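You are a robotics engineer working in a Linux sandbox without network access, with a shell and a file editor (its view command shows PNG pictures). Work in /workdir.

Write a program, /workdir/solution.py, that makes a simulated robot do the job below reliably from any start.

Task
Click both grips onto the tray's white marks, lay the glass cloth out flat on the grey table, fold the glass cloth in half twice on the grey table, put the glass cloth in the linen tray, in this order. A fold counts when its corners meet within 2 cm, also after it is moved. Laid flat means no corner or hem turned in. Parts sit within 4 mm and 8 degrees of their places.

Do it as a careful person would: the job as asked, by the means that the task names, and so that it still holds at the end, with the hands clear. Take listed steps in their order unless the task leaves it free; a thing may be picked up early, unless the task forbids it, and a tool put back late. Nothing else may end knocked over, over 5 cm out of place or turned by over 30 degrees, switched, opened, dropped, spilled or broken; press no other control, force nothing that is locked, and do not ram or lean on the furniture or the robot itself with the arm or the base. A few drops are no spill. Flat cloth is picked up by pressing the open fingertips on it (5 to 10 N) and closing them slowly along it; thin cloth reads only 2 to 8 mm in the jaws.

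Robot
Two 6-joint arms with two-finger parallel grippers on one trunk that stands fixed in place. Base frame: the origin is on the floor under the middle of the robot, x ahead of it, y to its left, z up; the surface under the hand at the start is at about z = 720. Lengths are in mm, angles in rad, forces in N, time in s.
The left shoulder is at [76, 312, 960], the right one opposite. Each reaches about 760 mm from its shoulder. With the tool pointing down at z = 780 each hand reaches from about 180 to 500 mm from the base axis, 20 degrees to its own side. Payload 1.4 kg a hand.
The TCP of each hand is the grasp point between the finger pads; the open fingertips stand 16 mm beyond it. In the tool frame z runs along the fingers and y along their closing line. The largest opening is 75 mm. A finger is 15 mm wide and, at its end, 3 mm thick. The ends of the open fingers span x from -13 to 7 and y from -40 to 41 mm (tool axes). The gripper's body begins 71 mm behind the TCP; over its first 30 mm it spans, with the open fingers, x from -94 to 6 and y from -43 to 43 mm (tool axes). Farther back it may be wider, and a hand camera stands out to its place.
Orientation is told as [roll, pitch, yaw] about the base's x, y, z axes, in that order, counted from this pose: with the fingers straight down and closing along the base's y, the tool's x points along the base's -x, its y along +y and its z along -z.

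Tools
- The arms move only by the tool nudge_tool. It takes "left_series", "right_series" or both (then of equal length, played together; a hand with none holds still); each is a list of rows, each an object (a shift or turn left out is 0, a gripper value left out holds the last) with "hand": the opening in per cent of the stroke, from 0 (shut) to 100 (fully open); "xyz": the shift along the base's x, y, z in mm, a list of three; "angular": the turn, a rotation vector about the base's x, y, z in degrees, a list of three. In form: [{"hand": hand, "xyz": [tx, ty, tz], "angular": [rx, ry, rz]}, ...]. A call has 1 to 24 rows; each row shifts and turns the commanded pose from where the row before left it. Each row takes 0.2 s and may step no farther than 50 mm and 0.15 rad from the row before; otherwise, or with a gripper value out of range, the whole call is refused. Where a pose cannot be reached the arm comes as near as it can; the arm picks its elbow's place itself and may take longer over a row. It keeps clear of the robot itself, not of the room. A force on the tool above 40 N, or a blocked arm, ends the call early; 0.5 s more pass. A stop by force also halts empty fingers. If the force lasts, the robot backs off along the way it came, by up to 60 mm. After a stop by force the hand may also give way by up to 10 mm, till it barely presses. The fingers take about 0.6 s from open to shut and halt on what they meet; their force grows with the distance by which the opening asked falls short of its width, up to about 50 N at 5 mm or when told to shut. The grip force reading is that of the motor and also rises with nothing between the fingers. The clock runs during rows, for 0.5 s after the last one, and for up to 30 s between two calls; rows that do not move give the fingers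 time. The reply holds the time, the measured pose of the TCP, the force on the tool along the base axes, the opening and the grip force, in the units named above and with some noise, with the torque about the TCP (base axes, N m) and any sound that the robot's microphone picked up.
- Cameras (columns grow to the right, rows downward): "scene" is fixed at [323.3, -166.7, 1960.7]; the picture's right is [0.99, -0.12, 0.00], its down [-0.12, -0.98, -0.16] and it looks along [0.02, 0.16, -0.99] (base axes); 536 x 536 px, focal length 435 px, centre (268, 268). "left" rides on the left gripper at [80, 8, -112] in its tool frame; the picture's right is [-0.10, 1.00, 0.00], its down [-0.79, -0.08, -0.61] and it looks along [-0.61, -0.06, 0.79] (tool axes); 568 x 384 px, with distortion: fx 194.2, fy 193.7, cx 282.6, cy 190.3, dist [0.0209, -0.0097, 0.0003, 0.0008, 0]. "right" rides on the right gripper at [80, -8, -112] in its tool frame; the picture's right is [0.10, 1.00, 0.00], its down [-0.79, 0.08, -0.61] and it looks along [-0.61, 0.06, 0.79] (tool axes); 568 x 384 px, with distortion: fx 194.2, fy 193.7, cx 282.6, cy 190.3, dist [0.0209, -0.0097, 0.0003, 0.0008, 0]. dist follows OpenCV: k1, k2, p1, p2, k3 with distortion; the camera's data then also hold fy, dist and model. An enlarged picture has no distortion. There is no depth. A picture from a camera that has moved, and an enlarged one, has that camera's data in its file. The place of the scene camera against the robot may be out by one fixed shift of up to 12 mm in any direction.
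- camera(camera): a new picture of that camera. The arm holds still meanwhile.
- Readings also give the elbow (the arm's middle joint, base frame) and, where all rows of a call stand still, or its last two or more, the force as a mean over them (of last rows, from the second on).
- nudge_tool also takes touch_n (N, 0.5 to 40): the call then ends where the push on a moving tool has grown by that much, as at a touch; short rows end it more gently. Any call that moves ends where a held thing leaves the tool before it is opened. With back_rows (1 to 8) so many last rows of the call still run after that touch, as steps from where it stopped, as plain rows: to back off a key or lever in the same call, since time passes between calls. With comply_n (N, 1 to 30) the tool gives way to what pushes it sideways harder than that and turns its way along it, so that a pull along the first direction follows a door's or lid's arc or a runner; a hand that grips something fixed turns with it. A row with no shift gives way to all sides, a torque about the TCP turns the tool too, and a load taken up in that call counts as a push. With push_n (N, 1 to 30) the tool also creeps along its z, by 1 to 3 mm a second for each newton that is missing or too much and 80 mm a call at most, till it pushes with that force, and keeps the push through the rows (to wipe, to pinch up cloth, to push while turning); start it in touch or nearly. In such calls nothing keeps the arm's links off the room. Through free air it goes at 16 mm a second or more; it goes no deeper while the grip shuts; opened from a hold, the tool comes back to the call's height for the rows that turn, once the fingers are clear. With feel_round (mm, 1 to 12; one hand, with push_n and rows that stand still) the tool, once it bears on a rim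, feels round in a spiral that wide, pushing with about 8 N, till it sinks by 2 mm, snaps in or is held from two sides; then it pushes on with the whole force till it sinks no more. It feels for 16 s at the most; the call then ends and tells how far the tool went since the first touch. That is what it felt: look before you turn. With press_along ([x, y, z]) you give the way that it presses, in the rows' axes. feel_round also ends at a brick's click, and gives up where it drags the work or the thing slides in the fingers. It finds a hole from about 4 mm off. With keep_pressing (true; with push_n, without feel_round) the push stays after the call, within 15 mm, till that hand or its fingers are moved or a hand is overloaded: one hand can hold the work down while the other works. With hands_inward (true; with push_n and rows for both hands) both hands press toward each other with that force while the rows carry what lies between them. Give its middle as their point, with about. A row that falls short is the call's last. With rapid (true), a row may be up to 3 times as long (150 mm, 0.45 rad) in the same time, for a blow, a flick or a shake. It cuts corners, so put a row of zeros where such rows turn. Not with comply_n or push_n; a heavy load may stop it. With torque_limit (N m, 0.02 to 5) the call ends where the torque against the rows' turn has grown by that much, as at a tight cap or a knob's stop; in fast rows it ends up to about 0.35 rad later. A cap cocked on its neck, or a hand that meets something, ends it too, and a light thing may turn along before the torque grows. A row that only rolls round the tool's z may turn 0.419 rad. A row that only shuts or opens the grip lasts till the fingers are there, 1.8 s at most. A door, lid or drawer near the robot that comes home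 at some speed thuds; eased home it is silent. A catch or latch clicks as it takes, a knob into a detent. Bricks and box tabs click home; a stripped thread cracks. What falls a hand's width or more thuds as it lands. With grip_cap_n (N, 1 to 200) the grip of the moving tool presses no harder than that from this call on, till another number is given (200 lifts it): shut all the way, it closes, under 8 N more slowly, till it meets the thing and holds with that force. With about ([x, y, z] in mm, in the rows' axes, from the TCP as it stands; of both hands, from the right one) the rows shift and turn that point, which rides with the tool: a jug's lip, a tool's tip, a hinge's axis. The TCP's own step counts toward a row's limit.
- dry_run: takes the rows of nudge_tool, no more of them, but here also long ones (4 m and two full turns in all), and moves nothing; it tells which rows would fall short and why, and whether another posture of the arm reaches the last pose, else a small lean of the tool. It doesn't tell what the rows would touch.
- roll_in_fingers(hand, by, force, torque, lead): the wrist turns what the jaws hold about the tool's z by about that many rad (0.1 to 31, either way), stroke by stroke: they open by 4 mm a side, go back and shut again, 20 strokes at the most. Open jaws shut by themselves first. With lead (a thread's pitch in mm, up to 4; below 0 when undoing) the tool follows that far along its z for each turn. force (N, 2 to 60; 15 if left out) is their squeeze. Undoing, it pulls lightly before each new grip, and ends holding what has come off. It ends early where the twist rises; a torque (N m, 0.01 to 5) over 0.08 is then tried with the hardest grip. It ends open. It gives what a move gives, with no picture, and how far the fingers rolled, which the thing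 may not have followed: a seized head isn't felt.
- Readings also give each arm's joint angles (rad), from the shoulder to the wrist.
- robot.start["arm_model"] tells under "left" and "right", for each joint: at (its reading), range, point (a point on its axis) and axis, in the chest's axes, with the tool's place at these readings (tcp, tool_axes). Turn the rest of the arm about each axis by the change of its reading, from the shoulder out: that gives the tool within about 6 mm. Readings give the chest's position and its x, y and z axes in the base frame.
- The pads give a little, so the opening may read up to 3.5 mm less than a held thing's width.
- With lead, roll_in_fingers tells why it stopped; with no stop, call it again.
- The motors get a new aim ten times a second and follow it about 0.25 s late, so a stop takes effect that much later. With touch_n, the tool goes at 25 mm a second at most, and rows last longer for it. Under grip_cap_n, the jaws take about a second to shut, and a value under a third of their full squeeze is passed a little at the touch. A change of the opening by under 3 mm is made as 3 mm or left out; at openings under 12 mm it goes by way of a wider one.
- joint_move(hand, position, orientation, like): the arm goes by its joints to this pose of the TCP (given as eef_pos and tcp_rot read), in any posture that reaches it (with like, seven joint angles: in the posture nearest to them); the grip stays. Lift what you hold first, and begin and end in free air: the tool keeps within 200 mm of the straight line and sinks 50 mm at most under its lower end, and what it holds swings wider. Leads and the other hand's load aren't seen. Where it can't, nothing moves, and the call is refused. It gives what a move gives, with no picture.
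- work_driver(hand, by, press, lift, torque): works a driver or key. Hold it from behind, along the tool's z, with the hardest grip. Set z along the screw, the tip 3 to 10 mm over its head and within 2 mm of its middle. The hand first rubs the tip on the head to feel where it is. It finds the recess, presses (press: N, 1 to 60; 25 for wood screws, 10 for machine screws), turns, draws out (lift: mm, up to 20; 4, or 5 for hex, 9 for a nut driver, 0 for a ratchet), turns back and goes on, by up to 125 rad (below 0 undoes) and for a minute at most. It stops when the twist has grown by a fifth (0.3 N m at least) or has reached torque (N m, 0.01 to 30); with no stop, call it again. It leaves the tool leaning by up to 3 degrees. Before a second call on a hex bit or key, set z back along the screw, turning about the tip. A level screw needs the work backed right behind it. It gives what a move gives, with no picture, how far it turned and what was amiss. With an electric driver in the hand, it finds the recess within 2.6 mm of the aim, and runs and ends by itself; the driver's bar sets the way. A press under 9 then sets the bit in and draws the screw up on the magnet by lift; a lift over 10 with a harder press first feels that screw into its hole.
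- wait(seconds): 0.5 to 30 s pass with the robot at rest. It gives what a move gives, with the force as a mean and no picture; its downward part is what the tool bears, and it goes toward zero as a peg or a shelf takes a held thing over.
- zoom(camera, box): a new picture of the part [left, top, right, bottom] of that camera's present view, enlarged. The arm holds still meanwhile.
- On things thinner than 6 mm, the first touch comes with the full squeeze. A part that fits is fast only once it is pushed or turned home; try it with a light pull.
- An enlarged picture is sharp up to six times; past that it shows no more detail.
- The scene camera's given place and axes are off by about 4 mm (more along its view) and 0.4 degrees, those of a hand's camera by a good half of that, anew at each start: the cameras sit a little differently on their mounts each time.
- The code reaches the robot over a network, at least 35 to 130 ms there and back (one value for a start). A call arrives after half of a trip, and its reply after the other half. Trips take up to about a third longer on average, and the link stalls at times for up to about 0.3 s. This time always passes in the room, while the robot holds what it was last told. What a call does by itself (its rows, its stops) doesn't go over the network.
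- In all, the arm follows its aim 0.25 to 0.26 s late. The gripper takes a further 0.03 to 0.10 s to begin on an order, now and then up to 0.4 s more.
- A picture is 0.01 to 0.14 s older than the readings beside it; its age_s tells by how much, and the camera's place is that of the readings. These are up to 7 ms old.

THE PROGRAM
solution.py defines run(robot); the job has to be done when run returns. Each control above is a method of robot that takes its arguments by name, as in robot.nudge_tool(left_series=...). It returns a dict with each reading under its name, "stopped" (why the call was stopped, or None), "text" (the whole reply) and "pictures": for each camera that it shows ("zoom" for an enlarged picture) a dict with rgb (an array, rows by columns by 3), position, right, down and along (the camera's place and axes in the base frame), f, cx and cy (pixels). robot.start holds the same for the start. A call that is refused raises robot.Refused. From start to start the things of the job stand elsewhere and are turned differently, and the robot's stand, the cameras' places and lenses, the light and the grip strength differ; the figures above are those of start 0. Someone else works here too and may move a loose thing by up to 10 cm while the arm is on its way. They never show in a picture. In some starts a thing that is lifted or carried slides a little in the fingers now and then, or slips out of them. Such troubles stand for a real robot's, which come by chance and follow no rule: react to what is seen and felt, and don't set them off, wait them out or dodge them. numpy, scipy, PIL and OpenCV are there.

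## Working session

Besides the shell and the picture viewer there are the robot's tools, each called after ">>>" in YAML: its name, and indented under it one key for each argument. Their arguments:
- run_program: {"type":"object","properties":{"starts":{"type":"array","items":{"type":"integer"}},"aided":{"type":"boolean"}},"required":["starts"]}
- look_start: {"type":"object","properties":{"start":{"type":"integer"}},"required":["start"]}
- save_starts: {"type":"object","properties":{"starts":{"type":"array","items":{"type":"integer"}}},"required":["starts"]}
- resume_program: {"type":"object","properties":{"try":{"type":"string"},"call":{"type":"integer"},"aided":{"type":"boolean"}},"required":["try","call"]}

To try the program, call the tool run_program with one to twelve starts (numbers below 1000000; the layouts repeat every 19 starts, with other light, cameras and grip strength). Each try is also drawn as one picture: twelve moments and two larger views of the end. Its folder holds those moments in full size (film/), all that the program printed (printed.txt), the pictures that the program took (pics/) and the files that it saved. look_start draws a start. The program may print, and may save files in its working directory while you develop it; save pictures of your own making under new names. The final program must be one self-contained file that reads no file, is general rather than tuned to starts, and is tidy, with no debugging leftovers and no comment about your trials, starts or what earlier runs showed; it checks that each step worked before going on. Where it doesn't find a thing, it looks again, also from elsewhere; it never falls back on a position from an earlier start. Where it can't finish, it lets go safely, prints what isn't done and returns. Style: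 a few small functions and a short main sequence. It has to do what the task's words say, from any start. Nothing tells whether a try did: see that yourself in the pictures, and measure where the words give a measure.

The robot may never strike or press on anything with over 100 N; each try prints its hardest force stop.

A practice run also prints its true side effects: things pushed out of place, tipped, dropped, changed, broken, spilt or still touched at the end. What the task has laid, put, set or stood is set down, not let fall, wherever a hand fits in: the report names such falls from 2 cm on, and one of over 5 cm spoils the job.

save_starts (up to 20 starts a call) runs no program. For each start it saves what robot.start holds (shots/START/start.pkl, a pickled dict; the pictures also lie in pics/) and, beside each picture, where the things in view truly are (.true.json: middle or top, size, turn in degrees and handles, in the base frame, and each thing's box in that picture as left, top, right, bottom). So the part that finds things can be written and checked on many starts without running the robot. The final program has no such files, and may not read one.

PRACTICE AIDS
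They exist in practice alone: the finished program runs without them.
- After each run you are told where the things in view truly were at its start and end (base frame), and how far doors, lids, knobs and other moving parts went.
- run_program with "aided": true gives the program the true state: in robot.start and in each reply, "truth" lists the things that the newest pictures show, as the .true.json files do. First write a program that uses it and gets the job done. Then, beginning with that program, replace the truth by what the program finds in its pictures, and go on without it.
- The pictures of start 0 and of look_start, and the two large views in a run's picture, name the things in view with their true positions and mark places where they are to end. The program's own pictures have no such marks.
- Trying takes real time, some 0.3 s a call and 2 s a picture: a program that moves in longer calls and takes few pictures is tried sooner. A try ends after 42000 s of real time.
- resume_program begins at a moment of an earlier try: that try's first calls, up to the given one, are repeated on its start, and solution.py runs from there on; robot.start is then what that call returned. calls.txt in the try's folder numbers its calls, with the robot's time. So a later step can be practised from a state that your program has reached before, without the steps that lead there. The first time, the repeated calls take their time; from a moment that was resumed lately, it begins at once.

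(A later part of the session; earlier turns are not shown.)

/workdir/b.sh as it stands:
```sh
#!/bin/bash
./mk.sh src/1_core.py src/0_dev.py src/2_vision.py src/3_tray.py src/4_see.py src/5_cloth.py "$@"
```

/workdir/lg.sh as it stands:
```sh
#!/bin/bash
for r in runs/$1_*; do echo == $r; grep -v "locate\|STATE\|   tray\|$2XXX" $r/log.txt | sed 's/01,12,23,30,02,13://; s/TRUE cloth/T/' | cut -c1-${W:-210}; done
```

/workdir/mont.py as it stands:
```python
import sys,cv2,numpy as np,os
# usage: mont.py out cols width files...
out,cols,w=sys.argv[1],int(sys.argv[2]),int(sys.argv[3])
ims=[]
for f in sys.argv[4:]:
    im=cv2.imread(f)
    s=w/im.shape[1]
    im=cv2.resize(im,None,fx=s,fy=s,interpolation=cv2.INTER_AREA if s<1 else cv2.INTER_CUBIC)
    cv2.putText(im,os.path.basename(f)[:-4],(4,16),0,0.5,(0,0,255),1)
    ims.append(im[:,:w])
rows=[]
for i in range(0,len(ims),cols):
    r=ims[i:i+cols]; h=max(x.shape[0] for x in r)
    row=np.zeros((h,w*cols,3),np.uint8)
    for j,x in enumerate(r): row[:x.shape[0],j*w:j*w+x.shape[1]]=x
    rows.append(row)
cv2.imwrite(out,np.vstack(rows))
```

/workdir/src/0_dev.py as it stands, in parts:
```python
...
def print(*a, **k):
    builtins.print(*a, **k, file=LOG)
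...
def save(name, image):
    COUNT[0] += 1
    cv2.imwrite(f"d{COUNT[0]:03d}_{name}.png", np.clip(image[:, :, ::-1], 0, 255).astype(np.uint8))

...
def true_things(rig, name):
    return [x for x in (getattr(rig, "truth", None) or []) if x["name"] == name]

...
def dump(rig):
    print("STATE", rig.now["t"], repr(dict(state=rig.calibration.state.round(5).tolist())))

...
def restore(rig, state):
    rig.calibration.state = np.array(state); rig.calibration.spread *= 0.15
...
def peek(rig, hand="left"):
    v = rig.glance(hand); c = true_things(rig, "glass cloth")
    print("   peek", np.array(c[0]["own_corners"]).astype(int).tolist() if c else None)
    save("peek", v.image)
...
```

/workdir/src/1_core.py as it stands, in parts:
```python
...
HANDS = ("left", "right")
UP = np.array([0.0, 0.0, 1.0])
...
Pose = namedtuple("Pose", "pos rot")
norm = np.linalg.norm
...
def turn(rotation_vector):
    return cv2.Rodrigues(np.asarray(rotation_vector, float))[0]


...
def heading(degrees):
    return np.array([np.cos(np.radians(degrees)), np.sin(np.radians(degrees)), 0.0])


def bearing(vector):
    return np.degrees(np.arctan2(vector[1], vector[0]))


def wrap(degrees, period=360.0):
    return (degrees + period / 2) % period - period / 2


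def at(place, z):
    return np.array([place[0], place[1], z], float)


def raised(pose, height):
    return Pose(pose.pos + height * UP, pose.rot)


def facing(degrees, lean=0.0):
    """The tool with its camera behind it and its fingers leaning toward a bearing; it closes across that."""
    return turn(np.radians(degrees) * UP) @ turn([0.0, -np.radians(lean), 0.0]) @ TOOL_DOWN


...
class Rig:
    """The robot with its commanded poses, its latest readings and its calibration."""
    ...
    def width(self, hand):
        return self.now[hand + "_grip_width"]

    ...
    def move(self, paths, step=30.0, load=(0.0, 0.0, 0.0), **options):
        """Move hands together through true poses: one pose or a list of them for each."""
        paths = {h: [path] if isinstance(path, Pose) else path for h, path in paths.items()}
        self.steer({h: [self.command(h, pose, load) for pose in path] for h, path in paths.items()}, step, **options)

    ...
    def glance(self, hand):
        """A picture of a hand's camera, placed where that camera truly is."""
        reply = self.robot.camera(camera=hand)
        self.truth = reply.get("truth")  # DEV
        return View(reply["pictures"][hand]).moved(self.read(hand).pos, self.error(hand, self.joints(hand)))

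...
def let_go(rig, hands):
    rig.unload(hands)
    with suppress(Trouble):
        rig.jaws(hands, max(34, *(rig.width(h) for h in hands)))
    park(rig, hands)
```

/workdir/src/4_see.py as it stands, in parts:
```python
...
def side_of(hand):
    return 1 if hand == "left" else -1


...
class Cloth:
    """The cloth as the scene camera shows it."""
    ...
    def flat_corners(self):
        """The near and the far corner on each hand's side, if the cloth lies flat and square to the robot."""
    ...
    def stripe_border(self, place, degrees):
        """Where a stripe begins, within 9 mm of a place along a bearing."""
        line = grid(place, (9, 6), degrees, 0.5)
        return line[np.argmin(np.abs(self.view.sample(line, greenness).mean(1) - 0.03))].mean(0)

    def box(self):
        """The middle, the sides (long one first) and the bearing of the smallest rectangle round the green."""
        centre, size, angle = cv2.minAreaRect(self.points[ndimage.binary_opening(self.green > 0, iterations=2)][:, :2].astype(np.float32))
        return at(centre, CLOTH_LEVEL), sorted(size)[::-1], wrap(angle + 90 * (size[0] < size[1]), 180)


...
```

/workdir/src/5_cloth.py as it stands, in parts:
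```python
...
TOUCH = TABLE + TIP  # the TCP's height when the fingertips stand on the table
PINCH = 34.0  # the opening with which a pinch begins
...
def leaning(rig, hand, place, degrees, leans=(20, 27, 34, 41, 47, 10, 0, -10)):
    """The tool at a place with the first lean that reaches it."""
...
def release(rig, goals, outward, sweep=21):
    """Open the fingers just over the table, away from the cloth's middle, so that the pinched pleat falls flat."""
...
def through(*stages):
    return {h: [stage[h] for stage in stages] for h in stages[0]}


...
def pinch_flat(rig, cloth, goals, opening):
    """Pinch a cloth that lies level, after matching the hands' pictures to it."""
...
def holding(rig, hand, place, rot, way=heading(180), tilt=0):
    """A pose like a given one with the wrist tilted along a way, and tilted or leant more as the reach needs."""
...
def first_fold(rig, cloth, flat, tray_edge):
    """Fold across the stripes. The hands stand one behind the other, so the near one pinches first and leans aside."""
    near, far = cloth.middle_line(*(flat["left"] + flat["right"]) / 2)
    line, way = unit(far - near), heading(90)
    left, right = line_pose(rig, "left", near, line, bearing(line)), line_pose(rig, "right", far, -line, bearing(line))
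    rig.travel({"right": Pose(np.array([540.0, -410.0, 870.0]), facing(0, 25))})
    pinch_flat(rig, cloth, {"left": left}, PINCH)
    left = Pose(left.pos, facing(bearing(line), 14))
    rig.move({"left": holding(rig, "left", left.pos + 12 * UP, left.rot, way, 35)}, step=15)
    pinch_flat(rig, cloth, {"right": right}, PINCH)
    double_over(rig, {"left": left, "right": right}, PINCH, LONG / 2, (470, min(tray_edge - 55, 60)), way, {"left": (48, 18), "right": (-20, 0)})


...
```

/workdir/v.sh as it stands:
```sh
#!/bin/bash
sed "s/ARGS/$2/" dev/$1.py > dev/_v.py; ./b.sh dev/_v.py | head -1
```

```bash
cd /workdir && cat > dev/x1.py <<'EOF'

STATES = {
 0: [0.00689, -0.00404, -0.00713, 0.03469, -0.01203, -0.05227, -0.00091, 0.00323, 0.00249, 0.02232, 0.03771, -0.03328, 2.75096, -3.23293, 0.3904],
 9: [0.01133, -0.00254, 0.00293, 0.01339, -0.02272, 0.02784, -0.00551, 0.00347, -0.00515, 0.04974, 0.01699, -0.02762, -1.61899, 5.63935, 0.21074],
 17: [0.00038, -0.00282, -0.00323, -0.06381, -0.01329, 0.07439, -0.00961, -0.00132, -0.00182, -0.00823, 0.01173, 0.00875, 0.0765, -8.49927, -0.13416]}
def look(rig, tag):
    v = rig.glance("left"); c = np.array(true_things(rig, "glass cloth")[0]["own_corners"]); save("peek", v.image)
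    print("  ", tag, c.astype(int).tolist(), "0-3", (c[0] - c[3]).astype(int), "1-2", (c[1] - c[2]).astype(int))

def double_over(rig, goals, opening, half, target, way, tilts):
    line = goals["left"].pos - goals["right"].pos
    square = np.cross(UP, way) * np.sign(np.cross(UP, way) @ line)
    spin = turn(np.radians(wrap(bearing(square) - bearing(line))) * UP)
    def both(centre, height, share):
        places = {h: at(centre + side_of(h) * (norm(line) + 4) / 2 * square, TOUCH + height) for h in HANDS}
        return {h: holding(rig, h, places[h], spin @ goals[h].rot, way, tilts[h][0] + share * (tilts[h][1] - tilts[h][0])) for h in HANDS}
    end = np.array([455.0, 50, 0]); start = end - 320 * way
    rig.move(through(both(goals["right"].pos + line / 2, 140, 0), both(start + 120 * way, 270, 0)), step=20)
    look(rig, "free")
    rig.now = rig.robot.wait(seconds=3); look(rig, "free+3s")
    rig.move(both(start, 255, 0), step=15); look(rig, "start")
    for travel, height in ((50, 212), (110, 200), (190, 125), (298, 22), (320, 9)):
        rig.move(both(start + travel * way, height, 1 - height / 255), step=15); look(rig, f"{travel},{height}")
    release(rig, both(end, 3, 1), dict.fromkeys(HANDS, way), 21)

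def run(robot):
    rig = Rig(robot)
    restore(rig, STATES[ARGS])
    try:
        cloth = Cloth(rig)
        first_fold(rig, cloth, cloth.flat_corners(), 200)
    except (Trouble, IndexError, TypeError) as t:
        builtins.print("FAILED", repr(t))
        let_go(rig, HANDS)
    Cloth(rig); dump(rig)
EOF
sed -i 's/{"left": (48, 18), "right": (-20, 0)}/{"left": (52, 15), "right": (-26, 0)}/' src/5_cloth.py; ./v.sh x1 17
```

```text
built
```

>>> resume_program:
  try: "031_start17"
  call: 67
  aided: true

```text
start 17: the program ran to its end; ended at 180 s after 54 calls; force stops 0; side effects: none; picture: runs/036_start17/film.png
truly, at the start (base frame, mm): linen tray middle [397.0, 372.0, 740.0], turned -91.0 degrees; tray grip middle [348.0, 393.0, 736.0], turned -91.0 degrees; tray grip middle [447.0, 351.0, 736.0], turned -91.0 degrees; glass cloth middle [439.0, -168.0, 738.0], its own corners [[384.0, -54.0, 721.0], [526.0, -78.0, 721.0], [432.0, -200.0, 743.0], [275.0, -260.0, 722.0]], 30% lying open; grey table top [547.0, 39.0, 720.0], turned -90.0 degrees; linen tray top [397.0, 372.0, 725.0], turned -1.0 degrees
truly, at the end (base frame, mm): linen tray middle [397.0, 372.0, 740.0], turned -91.0 degrees; tray grip middle [348.0, 393.0, 736.0], turned -91.0 degrees; tray grip middle [447.0, 351.0, 736.0], turned -91.0 degrees; glass cloth middle [443.0, -55.0, 722.0], its own corners [[276.0, -174.0, 721.0], [610.0, -166.0, 721.0], [611.0, -176.0, 722.0], [275.0, -173.0, 723.0]], 50% lying open; grey table top [547.0, 39.0, 720.0], turned -90.0 degrees; linen tray top [397.0, 372.0, 725.0], turned -1.0 degrees
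```

```bash
cd /workdir && ./lg.sh 036 'corners \[\|holding\|'; python3 mont.py /tmp/m.png 4 400 runs/036_start17/d*peek.png runs/036_start17/d*cloth.png
```

```text
== runs/036_start17
   T [[297, 159, 721], [624, 166, 721], [642, -325, 721], [312, -327, 721]] 0.97 729.0  [327.1 491.3 330.  486.2 594.4 583.4] {}
   flat? [486.  332.8 493.1 325.3] [597.  582.6] 0.983
   lengths [475 483 484 487 488 486 488 490 491] middles [ 5.3  1.   0.3 -0.6 -0.3  0.3  0.   0.6 -0.1] [-3.  -0.1]
   pinch left off [-0.2 -1.6  2.7] [-0.2 -1.8 -0.4] tilt [-0.2  0.1] F 12.6 w 2.0
   widths [2.0]
   pinch right off [1.8 1.2 6.9] [6.5 3.  1.4] tilt [ 0.2 -0.3] F 14.3 w 2.8
   widths [2.8]
   free [[267, -158, 760], [596, -114, 750], [598, -152, 748], [267, -156, 768]] 0-3 [ 0 -2 -8] 1-2 [-2 38  2]
   free+3s [[267, -156, 761], [596, -117, 750], [597, -144, 748], [266, -154, 768]] 0-3 [ 1 -2 -7] 1-2 [-1 27  2]
   start [[274, -281, 747], [603, -242, 744], [604, -269, 742], [272, -278, 755]] 0-3 [ 2 -3 -8] 1-2 [-1 27  2]
   50,212 [[271, -256, 721], [604, -230, 721], [603, -255, 721], [271, -256, 724]] 0-3 [ 0  0 -3] 1-2 [ 1 25  0]
   110,200 [[272, -233, 721], [603, -206, 721], [602, -225, 721], [272, -230, 723]] 0-3 [ 0 -3 -2] 1-2 [ 1 19  0]
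   190,125 [[274, -224, 721], [605, -206, 721], [604, -225, 721], [272, -223, 722]] 0-3 [ 2 -1 -1] 1-2 [ 1 19  0]
   298,22 [[277, -195, 721], [610, -181, 721], [610, -196, 721], [275, -194, 722]] 0-3 [ 2 -1 -1] 1-2 [ 0 15  0]
   320,9 [[276, -176, 721], [611, -166, 721], [611, -176, 722], [275, -175, 722]] 0-3 [ 1 -1 -1] 1-2 [ 0 10 -1]
   T [[276, -174, 721], [610, -166, 721], [611, -176, 722], [275, -173, 723]] 0.5 736.0  [334.1  10.1 336.    2.4 335.  335.1] {}
```

View /tmp/m.png

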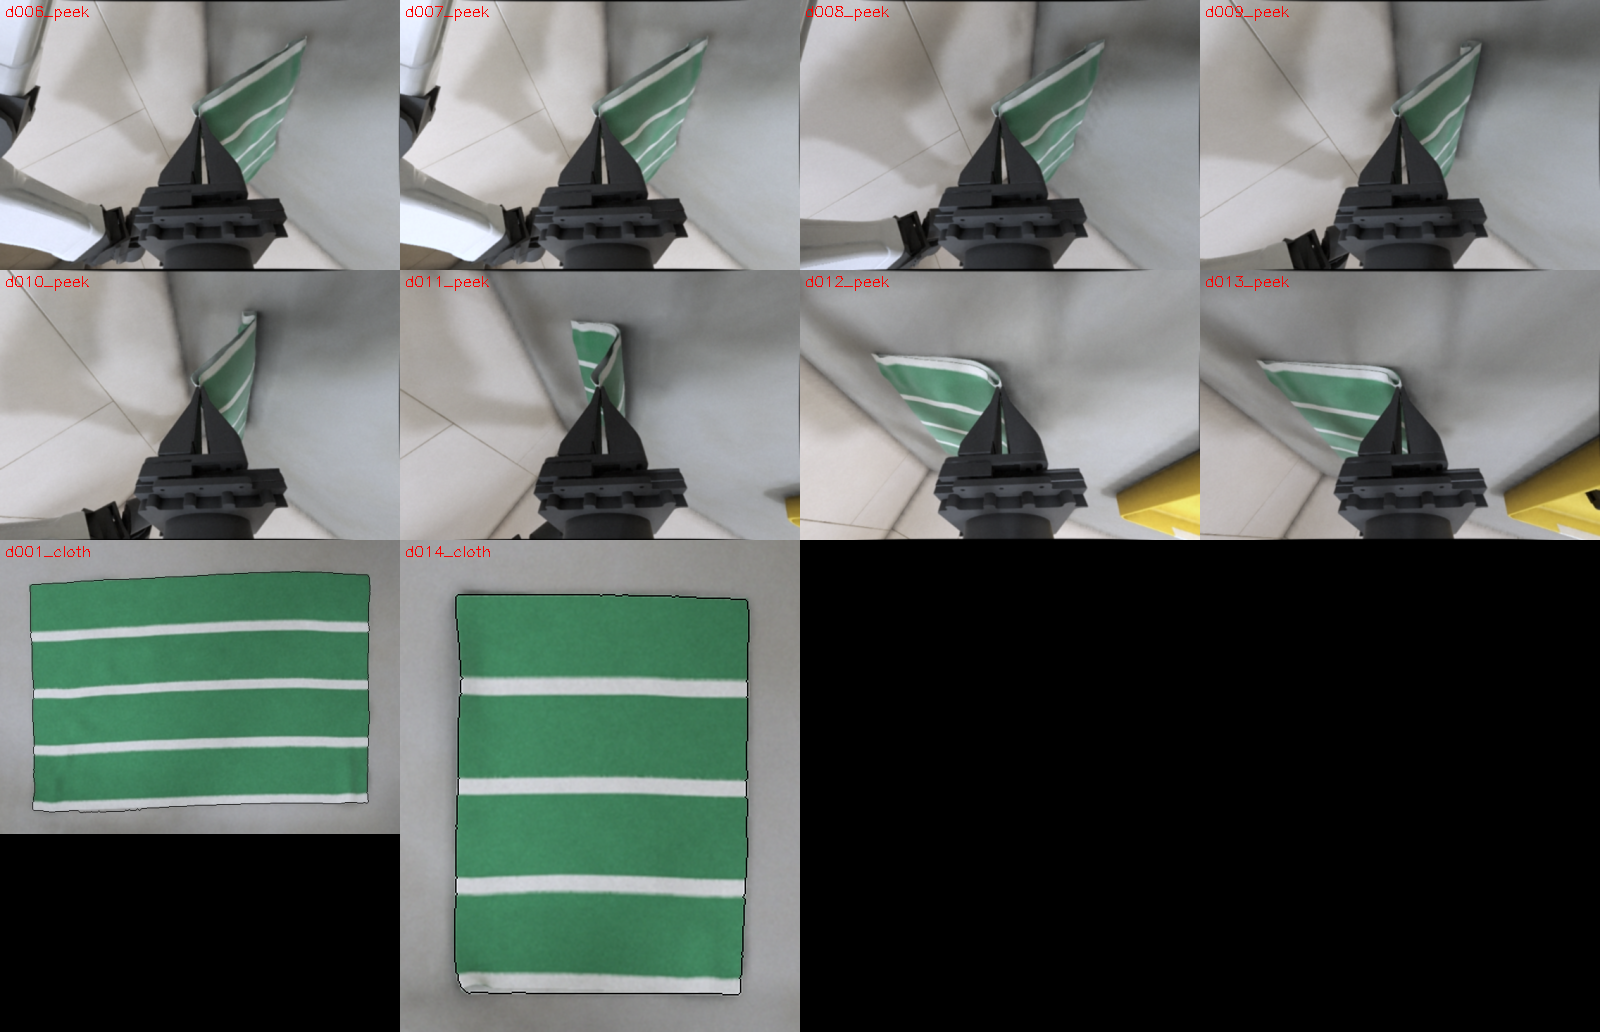

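```bash
cd /workdir; sed -i 's/end = np.array(\[455.0, 50, 0\])/end = np.array([455.0, 30, 0])/; s/    rig.now = rig.robot.wait(seconds=3); look(rig, "free+3s")/    pass/' dev/x1.py; ./v.sh x1 9
```

```text
built
```

>>> resume_program:
  try: "031_start9"
  call: 65
  aided: true

```text
start 9: the program ran to its end; ended at 179 s after 52 calls; force stops 0; side effects: none; picture: runs/037_start9/film.png
truly, at the start (base frame, mm): linen tray middle [505.0, 218.0, 740.0], turned -92.0 degrees; tray grip middle [456.0, 240.0, 736.0], turned -92.0 degrees; tray grip middle [555.0, 196.0, 736.0], turned -92.0 degrees; glass cloth middle [539.0, -318.0, 738.0], its own corners [[484.0, -204.0, 721.0], [626.0, -228.0, 721.0], [532.0, -350.0, 743.0], [375.0, -410.0, 722.0]], 30% lying open; grey table top [647.0, -111.0, 720.0], turned -90.0 degrees; linen tray top [505.0, 218.0, 725.0], turned -2.0 degrees
truly, at the end (base frame, mm): linen tray middle [505.0, 218.0, 740.0], turned -92.0 degrees; tray grip middle [456.0, 240.0, 736.0], turned -92.0 degrees; tray grip middle [555.0, 196.0, 736.0], turned -92.0 degrees; glass cloth middle [467.0, -82.0, 722.0], its own corners [[279.0, -175.0, 721.0], [613.0, -207.0, 721.0], [643.0, -203.0, 721.0], [310.0, -204.0, 724.0]], 52% lying open; grey table top [647.0, -111.0, 720.0], turned -90.0 degrees; linen tray top [505.0, 218.0, 725.0], turned -2.0 degrees
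FAILED Trouble('a place is out of reach')
```

```bash
cd /workdir && ./v.sh x1 0
```

```text
built
```

>>> resume_program:
  try: "031_start0"
  call: 62
  aided: true

```text
start 0: the program ran to its end; ended at 173 s after 49 calls; force stops 0; side effects: none; picture: runs/038_start0/film.png
truly, at the start (base frame, mm): linen tray middle [442.0, 261.0, 740.0], turned -90.0 degrees; tray grip middle [393.0, 281.0, 736.0], turned -90.0 degrees; tray grip middle [492.0, 241.0, 736.0], turned -90.0 degrees; glass cloth middle [489.0, -268.0, 738.0], its own corners [[434.0, -154.0, 721.0], [576.0, -178.0, 721.0], [482.0, -300.0, 743.0], [325.0, -360.0, 722.0]], 30% lying open; grey table top [597.0, -61.0, 720.0], turned -90.0 degrees; linen tray top [442.0, 261.0, 725.0], turned 0.0 degrees
truly, at the end (base frame, mm): linen tray middle [442.0, 261.0, 740.0], turned -90.0 degrees; tray grip middle [393.0, 281.0, 736.0], turned -90.0 degrees; tray grip middle [492.0, 241.0, 736.0], turned -90.0 degrees; glass cloth middle [461.0, -81.0, 722.0], its own corners [[299.0, -205.0, 724.0], [632.0, -183.0, 721.0], [631.0, -197.0, 721.0], [300.0, -206.0, 726.0]], 51% lying open; grey table top [597.0, -61.0, 720.0], turned -90.0 degrees; linen tray top [442.0, 261.0, 725.0], turned 0.0 degrees
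```

```bash
cd /workdir && ./lg.sh 037 'corners \[\|holding\|'; ./lg.sh 038 'corners \[\|holding\|'; python3 mont.py /tmp/m.png 4 400 runs/03[78]_start*/d*cloth.png runs/03[78]_start*/d006*peek.png
```

```text
== runs/037_start9
   T [[322, 72, 721], [651, 39, 721], [623, -443, 721], [298, -417, 723]] 0.98 728.0  [330.7 482.8 326.  489.6 596.5 576.7] {}
   flat? [490.6 329.5 485.1 331.1] [601.4 576.7] 0.984
   lengths [485 490 493 494 489 489 488 484 485] middles [ 4.   1.4 -0.1 -0.6 -1.2  0.8  1.3  1.2  0.7] [-1.5 -1.2]
   pinch left off [-0.1 -0.3  4.8] [-0.5 -1.8  2.4] tilt [-0.1  0. ] F 12.9 w 2.6
   widths [2.4]
   pinch right off [ 1.2 -0.8  5.3] [ 1.9 -0.5  2.5] tilt [ 0. -0.] F 13.2 w 2.4
   widths [2.4]
   free [[281, -143, 771], [609, -160, 743], [633, -191, 756], [305, -195, 757]] 0-3 [-24  52  14] 1-2 [-24  31 -13]
   start [[286, -276, 757], [613, -272, 734], [641, -300, 747], [312, -307, 743]] 0-3 [-26  31  14] 1-2 [-28  28 -13]
   50,212 [[286, -232, 721], [620, -269, 721], [646, -268, 721], [317, -300, 722]] 0-3 [-31  68  -1] 1-2 [-26  -1   0]
   110,200 [[280, -214, 721], [613, -250, 721], [640, -251, 721], [310, -259, 722]] 0-3 [-30  45  -1] 1-2 [-27   1   0]
   190,125 [[277, -217, 721], [610, -246, 721], [637, -247, 721], [310, -258, 724]] 0-3 [-33  41  -3] 1-2 [-27   1   0]
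   298,22 [[274, -194, 721], [607, -226, 721], [635, -227, 721], [304, -225, 724]] 0-3 [-30  31  -3] 1-2 [-28   1   0]
   320,9 [[279, -178, 721], [613, -208, 721], [643, -204, 721], [310, -207, 724]] 0-3 [-31  29  -3] 1-2 [-30  -4   0]
   note: 172.3 ['right hand out of reach, approached as far as the arm can: row 3 (row 3: the arm is stretched; short by 5.0 mm and 0.0 rad)']
   note: 175.1 ['right hand out of reach, approached as far as the arm can: row 3 (row 3: the arm is stretched; short by 26.0 mm and 0.0 rad)']
   T [[279, -175, 721], [613, -207, 721], [643, -203, 721], [310, -204, 724]] 0.52 743.0  [335.5  30.3 333.   42.6 365.1 303. ] {}
== runs/038_start0
   T [[311, 106, 721], [640, 97, 722], [637, -392, 721], [314, -377, 722]] 0.99 735.0  [329.1 489.  323.3 483.  595.2 575.3] {}
   flat? [477.1 323.8 484.9 327.5] [592.6 568.8] 0.961
   lengths [446 473 481 487 485 483 484 483 485] middles [19.2  7.4 -0.9 -0.6  0.1  0.4  0.6  0.4  0.1] [-4.5 -0.3]
   pinch left off [1.7 0.1 2.2] [ 0.1 -3.1 -1.6] tilt [-0.  -0.3] F 11.9 w 2.3
   widths [2.3]
   pinch right off [ 0.4 -0.2  1.6] [ 2.6  1.4 -3.3] tilt [0.1 0.2] F 12.9 w 2.3
   widths [2.1]
   free [[287, -193, 756], [613, -137, 761], [615, -174, 757], [286, -192, 763]] 0-3 [ 1 -1 -7] 1-2 [-2 37  4]
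   start [[283, -304, 746], [609, -260, 744], [611, -289, 741], [282, -304, 753]] 0-3 [ 1  0 -7] 1-2 [-2 29  3]
   50,212 [[281, -291, 722], [614, -260, 721], [611, -291, 721], [284, -293, 722]] 0-3 [-3  2  0] 1-2 [ 3 31  0]
   110,200 [[290, -264, 723], [620, -221, 721], [619, -245, 721], [291, -265, 725]] 0-3 [-1  1 -2] 1-2 [ 1 24  0]
   190,125 [[291, -255, 723], [621, -223, 721], [619, -247, 721], [292, -256, 726]] 0-3 [-1  1 -3] 1-2 [ 2 24  0]
   298,22 [[298, -225, 723], [630, -201, 721], [628, -218, 721], [299, -226, 726]] 0-3 [-1  1 -3] 1-2 [ 2 17  0]
   320,9 [[299, -208, 724], [633, -181, 723], [632, -197, 721], [300, -208, 726]] 0-3 [-1  0 -2] 1-2 [ 1 16  2]
   T [[299, -205, 724], [632, -183, 721], [631, -197, 721], [300, -206, 726]] 0.51 735.0  [333.7  14.  331.2   2.4 332.1 332.8] {}
```

View /tmp/m.png

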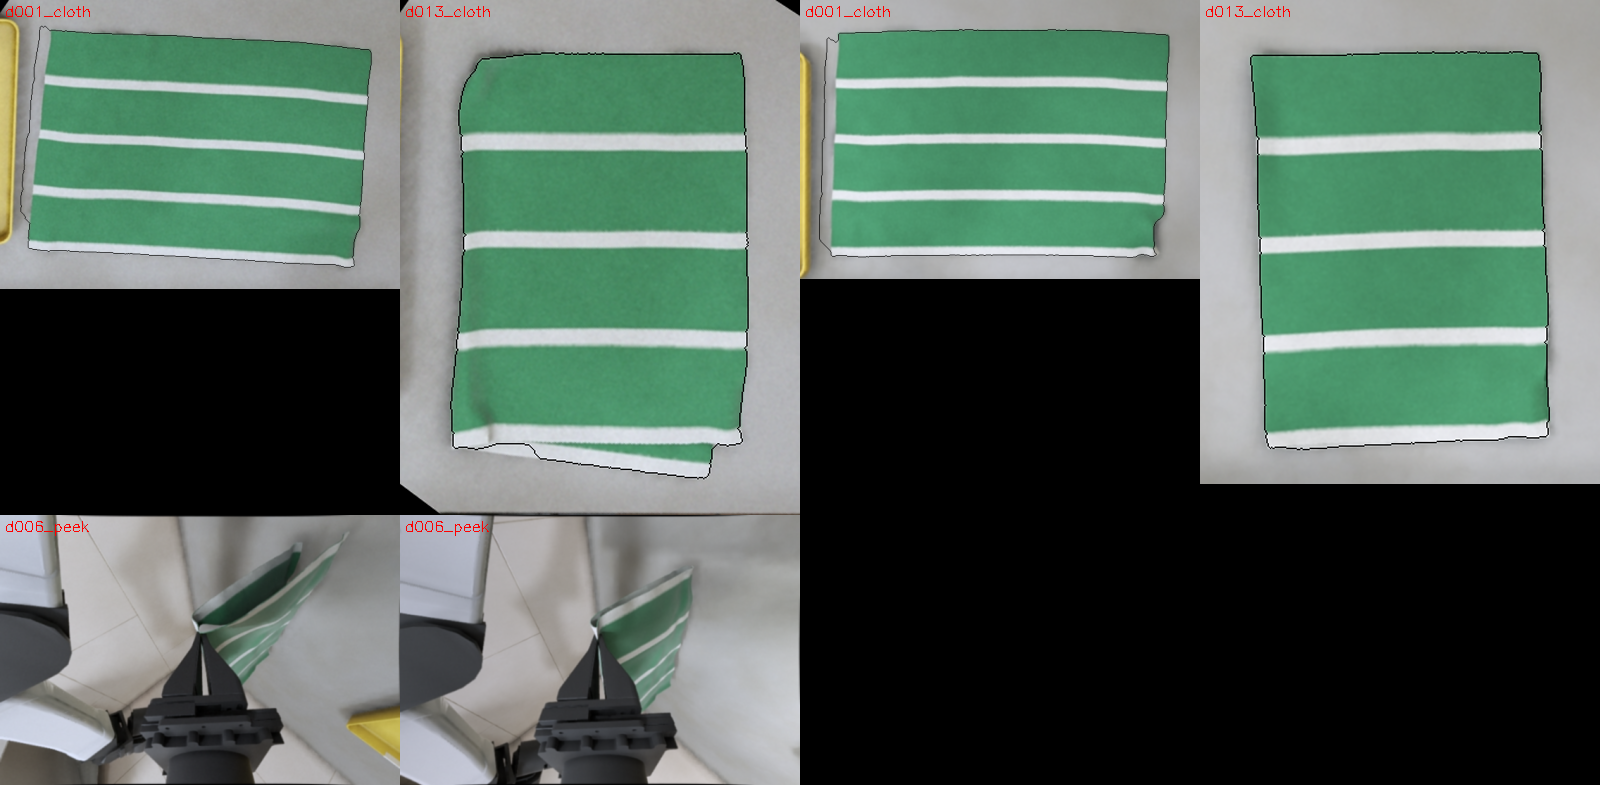

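```bash
cd /workdir
tail -3 runs/036_start17/calls.txt; grep STATE runs/036_start17/log.txt | tail -1; grep STATE runs/038_start0/log.txt | tail -1; tail -1 runs/038_start0/calls.txt
cat > dev/x2.py <<'EOF'

def run(robot):
    rig = Rig(robot)
    restore(rig, STATE)
    cloth = Cloth(rig)
    centre, size, line = cloth.box()
    for end, opening, inside, roll, force in TESTS:
        corner = centre + end * (size[0] / 2 + 7 * (end < 0)) * heading(line) - 7 * (end < 0) * heading(line) - size[1] / 2 * heading(line + 90)
        place = at(corner - end * (INS[end]) * heading(line) + inside * heading(line + 90), TOUCH + 1)
        try:
            goal = leaning(rig, "right", place, line, (10, 0, 20, 27, 34, 41))
            goal = Pose(goal.pos, turn(np.radians(roll) * heading(line)) @ goal.rot)
            pinch_flat(rig, cloth, {"right": goal}, opening)
            rig.move({"right": raised(goal, 70)})
            print("TEST", end, opening, inside, roll, "w", rig.width("right")); peek(rig, "right")
            release(rig, {"right": goal}, {"right": -heading(line + 90)})
        except Trouble as t:
            print("TEST", end, opening, inside, roll, "failed", t); let_go(rig, ["right"])
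    Cloth(rig)
INS = {-1: 22, 1: 14}
EOF
cat > x2.sh <<'EOF'
#!/bin/bash
S=$(grep STATE runs/$1/log.txt | tail -1 | sed 's/.*\[/[/; s/\].*/]/')
(cat dev/$2.py; echo "STATE = $S"; echo "TESTS = $3") > dev/_v.py; ./b.sh dev/_v.py | head -1
EOF
chmod +x x2.sh; ./x2.sh 036_start17 x2 "[(-1,40,12,4,10),(1,50,36,0,10)]"
```

```text
119 180.0 s nudge_tool
120 180.0 s zoom
121 180.1 s zoom
STATE 180.0 {'state': [0.00732, 0.0008, 0.00466, -0.06582, -0.00767, 0.08217, -0.01239, -0.00159, -0.00721, -0.04111, 0.00705, 0.00089, -2.08452, -6.03175, -0.27599]}
STATE 172.4 {'state': [0.00072, 0.00975, 0.00573, 0.0263, 0.00354, -0.05929, 0.00087, 0.00412, 0.0018, 0.01189, 0.02201, -0.01939, 9.66372, -1.71994, -0.03079]}
111 172.7 s zoom
built
```

>>> resume_program:
  try: "036_start17"
  call: 121
  aided: true

```text
start 17: the program ran to its end; ended at 238 s after 44 calls; force stops 0; side effects: none; picture: runs/039_start17/film.png
truly, at the start (base frame, mm): linen tray middle [397.0, 372.0, 740.0], turned -91.0 degrees; tray grip middle [348.0, 393.0, 736.0], turned -91.0 degrees; tray grip middle [447.0, 351.0, 736.0], turned -91.0 degrees; glass cloth middle [439.0, -168.0, 738.0], its own corners [[384.0, -54.0, 721.0], [526.0, -78.0, 721.0], [432.0, -200.0, 743.0], [275.0, -260.0, 722.0]], 30% lying open; grey table top [547.0, 39.0, 720.0], turned -90.0 degrees; linen tray top [397.0, 372.0, 725.0], turned -1.0 degrees
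truly, at the end (base frame, mm): linen tray middle [397.0, 372.0, 740.0], turned -91.0 degrees; tray grip middle [348.0, 393.0, 736.0], turned -91.0 degrees; tray grip middle [447.0, 351.0, 736.0], turned -91.0 degrees; glass cloth middle [427.0, -87.0, 723.0], its own corners [[262.0, -176.0, 735.0], [583.0, -205.0, 723.0], [597.0, -201.0, 721.0], [270.0, -190.0, 724.0]], 47% lying open; grey table top [547.0, 39.0, 720.0], turned -90.0 degrees; linen tray top [397.0, 372.0, 725.0], turned -1.0 degrees
```

```bash
cd /workdir && ./lg.sh 039 'corners \[\|holding\|'; python3 mont.py /tmp/m.png 3 500 runs/039_start*/d*peek.png runs/039_start*/d*cloth.png
```

```text
== runs/039_start17
   T [[276, -174, 721], [610, -166, 721], [611, -176, 722], [275, -173, 723]] 0.5 736.0  [334.1  10.1 336.    2.4 335.  335.1] {}
   pinch right off [-1.7  0.1  1.3] [-2.5  3.5 -1.6] tilt [4.2 4.5] F 10.5 w 3.8
   widths [2.6]
TEST -1 40 12 4 w 2.6
   peek [[282, -161, 790], [576, -188, 721], [579, -196, 722], [282, -161, 792]]
   pinch right off [ 2.9 -0.6  9.8] [ 1.7 -1.3  1.8] tilt [-0.1 -0.7] F 14.4 w 1.6
   widths [1.6]
TEST 1 50 36 0 w 1.6
   peek [[264, -177, 736], [586, -188, 723], [594, -169, 762], [271, -192, 725]]
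   T [[262, -176, 735], [583, -205, 723], [597, -201, 721], [270, -190, 724]] 0.47 745.0  [322.5  14.7 327.2  19.5 336.2 313.4] {}
```

View /tmp/m.png

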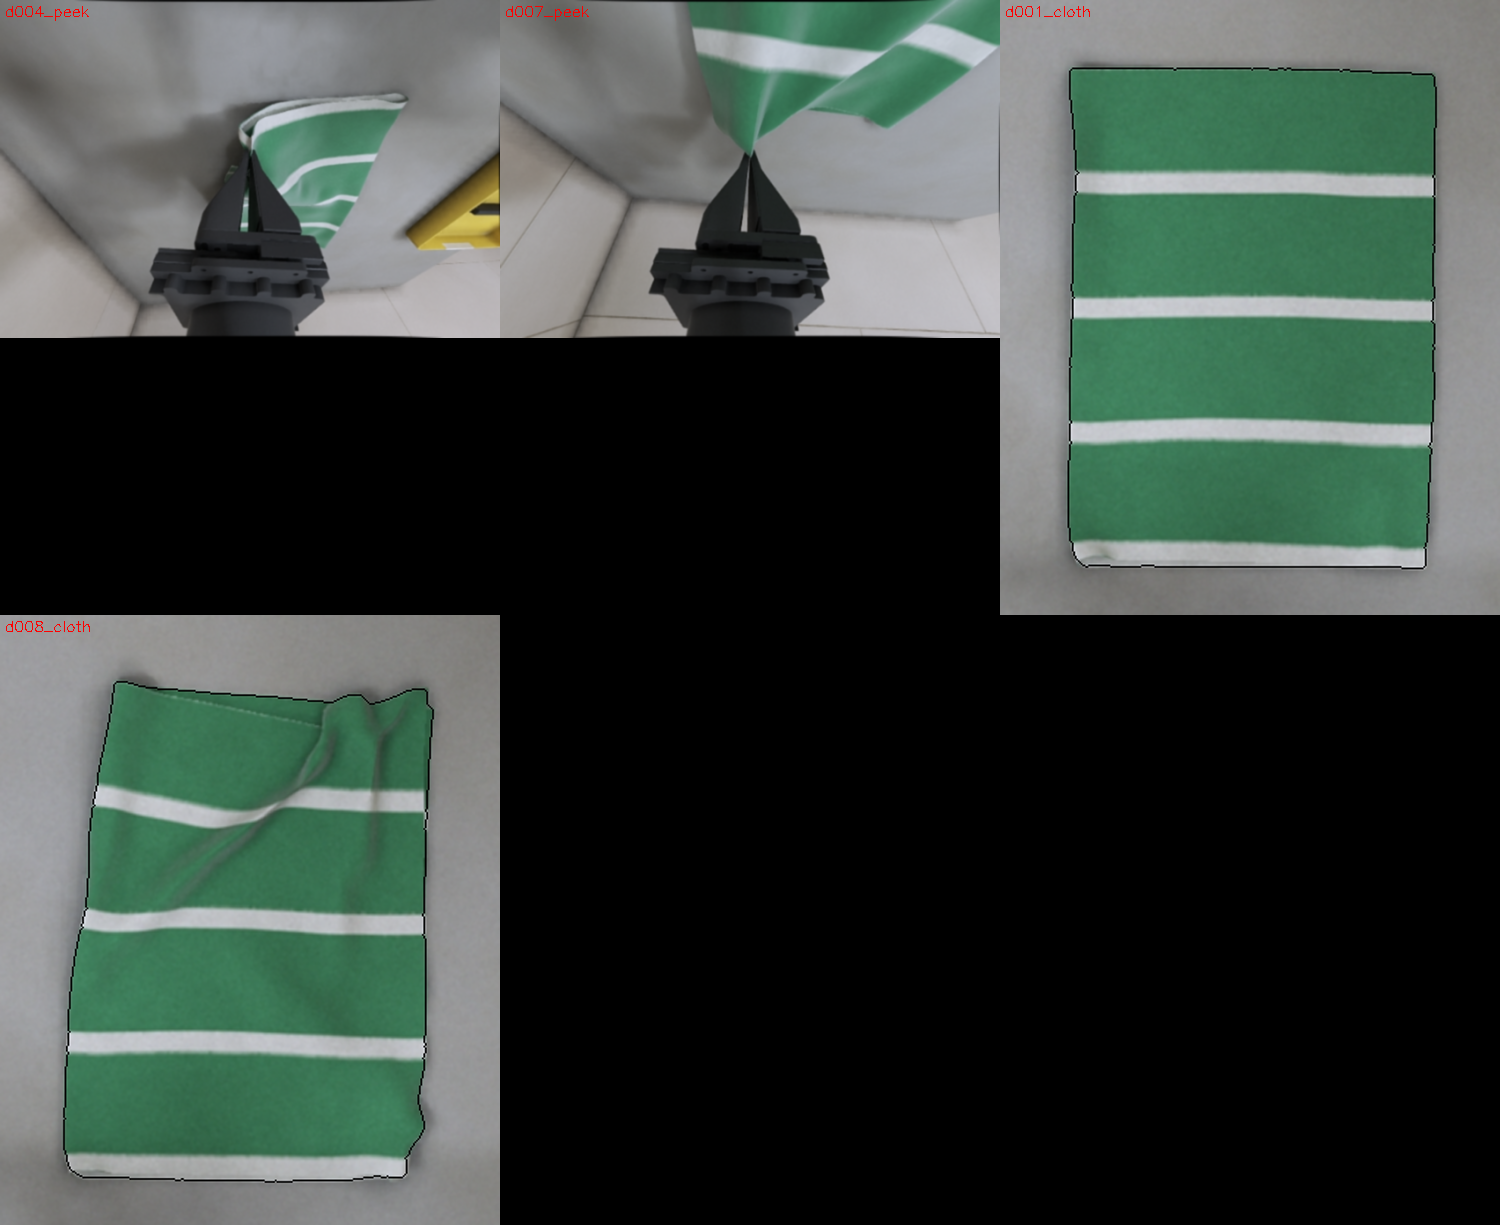

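```bash
cd /workdir
cat > dev/x3.py <<'EOF'

def look(rig, tag, hand="left"):
    v = rig.glance(hand); c = np.array(true_things(rig, "glass cloth")[0]["own_corners"]); save("peek", v.image)
    print("  ", tag, c.astype(int).tolist(), "0-1", (c[0] - c[1]).astype(int), "3-2", (c[3] - c[2]).astype(int))

def tabs(rig, cloth, flat):
    goals = {}
    for h in HANDS:
        near, far = flat[h]; line = bearing(far - near); out = side_of(h) * heading(line + 90)
        place = cloth.stripe_border((near + far) / 2 - 23 * out, line)
        goals[h] = leaning(rig, h, at(place, TOUCH), line, (20, 27, 34))
    pinch_flat(rig, cloth, goals, PINCH)
    span, m = norm(goals["left"].pos - goals["right"].pos) + 6, (goals["left"].pos + goals["right"].pos)[1] / 2
    def both(x, height):
        return {h: holding(rig, h, np.array([x, m + side_of(h) * span / 2, TOUCH + height]), facing(0, 20)) for h in HANDS}
    rig.move(through(both(480, 100), both(540, 200), both(620, 185)), step=20); look(rig, "free")
    for x, height in ((570, 135), (500, 125), (400, 25), (330, 9)):
        rig.move(both(x, height), step=15); look(rig, f"{x},{height}")
    release(rig, both(330, 0), {h: side_of(h) * heading(90) for h in HANDS})

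def classical(rig, cloth, flat):
    goals, ends = {}, {}
    for h in HANDS:
        near, far = flat[h]; line = bearing(far - near); out = side_of(h) * heading(line + 90)
        goals[h] = leaning(rig, h, at(far - 23 * out - 11 * heading(line), TOUCH), line)
        ends[h] = near - 23 * out + 11 * heading(line)
    pinch_flat(rig, cloth, goals, PINCH)
    def both(share, height, lean):
        return {h: holding(rig, h, at(goals[h].pos + share * (ends[h] - goals[h].pos), TOUCH + height), facing(0, lean)) for h in HANDS}
    for share, height in ((0.15, 75), (0.5, 115), (0.85, 70), (1, 12)):
        rig.move(both(share, height, 30), step=15); look(rig, f"{share},{height}")
    release(rig, both(1, 5, 30), {h: side_of(h) * heading(90) for h in HANDS})

def run(robot):
    rig = Rig(robot)
    restore(rig, STATE)
    try:
        cloth = Cloth(rig)
        TESTS(rig, cloth, cloth.flat_corners())
    except (Trouble, IndexError, TypeError) as t:
        builtins.print("FAILED", repr(t))
        let_go(rig, HANDS)
    Cloth(rig); dump(rig)
EOF
./x2.sh 031_start9 x3 tabs
```

```text
built
```

>>> resume_program:
  try: "031_start9"
  call: 65
  aided: true

```text
start 9: the program ran to its end; ended at 134 s after 27 calls; force stops 0; side effects: none; picture: runs/040_start9/film.png
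truly, at the start (base frame, mm): linen tray middle [505.0, 218.0, 740.0], turned -92.0 degrees; tray grip middle [456.0, 240.0, 736.0], turned -92.0 degrees; tray grip middle [555.0, 196.0, 736.0], turned -92.0 degrees; glass cloth middle [539.0, -318.0, 738.0], its own corners [[484.0, -204.0, 721.0], [626.0, -228.0, 721.0], [532.0, -350.0, 743.0], [375.0, -410.0, 722.0]], 30% lying open; grey table top [647.0, -111.0, 720.0], turned -90.0 degrees; linen tray top [505.0, 218.0, 725.0], turned -2.0 degrees
truly, at the end (base frame, mm): linen tray middle [505.0, 218.0, 740.0], turned -92.0 degrees; tray grip middle [456.0, 240.0, 736.0], turned -92.0 degrees; tray grip middle [555.0, 196.0, 736.0], turned -92.0 degrees; glass cloth middle [476.0, -187.0, 721.0], its own corners [[330.0, 69.0, 721.0], [653.0, 45.0, 721.0], [618.0, -445.0, 721.0], [304.0, -420.0, 723.0]], 97% lying open; grey table top [647.0, -111.0, 720.0], turned -90.0 degrees; linen tray top [505.0, 218.0, 725.0], turned -2.0 degrees
FAILED Trouble('a pinch did not take')
```

```bash
cd /workdir && ./x2.sh 031_start9 x3 classical
```

```text
built
```

>>> resume_program:
  try: "031_start9"
  call: 65
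  aided: true

```text
start 9: the program ran to its end; ended at 146 s after 32 calls; force stops 0; side effects: none; picture: runs/041_start9/film.png
truly, at the start (base frame, mm): linen tray middle [505.0, 218.0, 740.0], turned -92.0 degrees; tray grip middle [456.0, 240.0, 736.0], turned -92.0 degrees; tray grip middle [555.0, 196.0, 736.0], turned -92.0 degrees; glass cloth middle [539.0, -318.0, 738.0], its own corners [[484.0, -204.0, 721.0], [626.0, -228.0, 721.0], [532.0, -350.0, 743.0], [375.0, -410.0, 722.0]], 30% lying open; grey table top [647.0, -111.0, 720.0], turned -90.0 degrees; linen tray top [505.0, 218.0, 725.0], turned -2.0 degrees
truly, at the end (base frame, mm): linen tray middle [505.0, 218.0, 740.0], turned -92.0 degrees; tray grip middle [456.0, 240.0, 736.0], turned -92.0 degrees; tray grip middle [555.0, 196.0, 736.0], turned -92.0 degrees; glass cloth middle [364.0, -176.0, 724.0], its own corners [[327.0, 80.0, 722.0], [342.0, 60.0, 730.0], [316.0, -416.0, 747.0], [291.0, -415.0, 722.0]], 43% lying open; grey table top [647.0, -111.0, 720.0], turned -90.0 degrees; linen tray top [505.0, 218.0, 725.0], turned -2.0 degrees
```

```bash
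cd /workdir && for n in 040 041; do ./lg.sh $n 'corners \[\|holding\|flat?\|widths\|'; done; python3 mont.py /tmp/m.png 4 400 runs/040_start*/d*peek.png runs/040_start*/d01*cloth.png runs/041_start*/d*peek.png runs/041_start*/d01*cloth.png
```

```text
== runs/040_start9
   T [[322, 72, 721], [651, 39, 721], [623, -443, 721], [298, -417, 723]] 0.98 728.0  [330.7 482.8 326.  489.6 596.5 576.7] {}
   note: 120.7 ['stopped in row 3 (left hand): the held thing left the tool; the commanded pose is now the measured one']
   pinch left off [ 1.5 -0.6  4.6] [2.7 0.3 1.8] tilt [0.1 0.9] F 14.4 w 0.0
   pinch right off [ 1.5 -2.   5.1] [ 5.1 -3.   2.2] tilt [-0.  -0.5] F 16.6 w 0.0
   T [[330, 69, 721], [653, 45, 721], [618, -445, 721], [304, -420, 723]] 0.97 730.0  [323.9 491.2 315.  489.7 589.2 581.4] {}
== runs/041_start9
   T [[322, 72, 721], [651, 39, 721], [623, -443, 721], [298, -417, 723]] 0.98 728.0  [330.7 482.8 326.  489.6 596.5 576.7] {}
   pinch left off [ 1.9 -1.   7.7] [ 6.5 -7.7 -2.3] tilt [-0.2 -0.8] F 11.6 w 1.9
   pinch right off [ 2.9 -1.3  5.1] [ 2.8 -1.6  0.8] tilt [-0.1 -0.1] F 13.1 w 2.4
   0.15,75 [[342, 74, 721], [599, 27, 788], [579, -416, 784], [300, -417, 724]] 0-1 [-257   47  -67] 3-2 [-279   -1  -60]
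   0.5,115 [[333, 74, 721], [492, 36, 826], [472, -407, 827], [300, -415, 724]] 0-1 [-159   38 -105] 3-2 [-172   -8 -103]
   0.85,70 [[333, 74, 721], [383, 46, 782], [366, -399, 782], [300, -415, 724]] 0-1 [-50  28 -61] 3-2 [-66 -16 -58]
   1,12 [[326, 78, 721], [338, 50, 728], [317, -396, 724], [290, -411, 722]] 0-1 [-12  28  -7] 3-2 [-27 -15  -2]
   T [[327, 80, 722], [342, 60, 730], [316, -416, 747], [291, -415, 722]] 0.43 747.0  [ 26.2 477.   35.4 496.3 496.8 477.8] {}
[ WARN:0@0.009] global loadsave.cpp:275 findDecoder imread_('runs/040_start*/d*peek.png'): can't open/read file: check file path/integrity
Traceback (most recent call last):
  File "/workdir/mont.py", line 7, in <module>
    s=w/im.shape[1]
        ^^^^^^^^
AttributeError: 'NoneType' object has no attribute 'shape'
```

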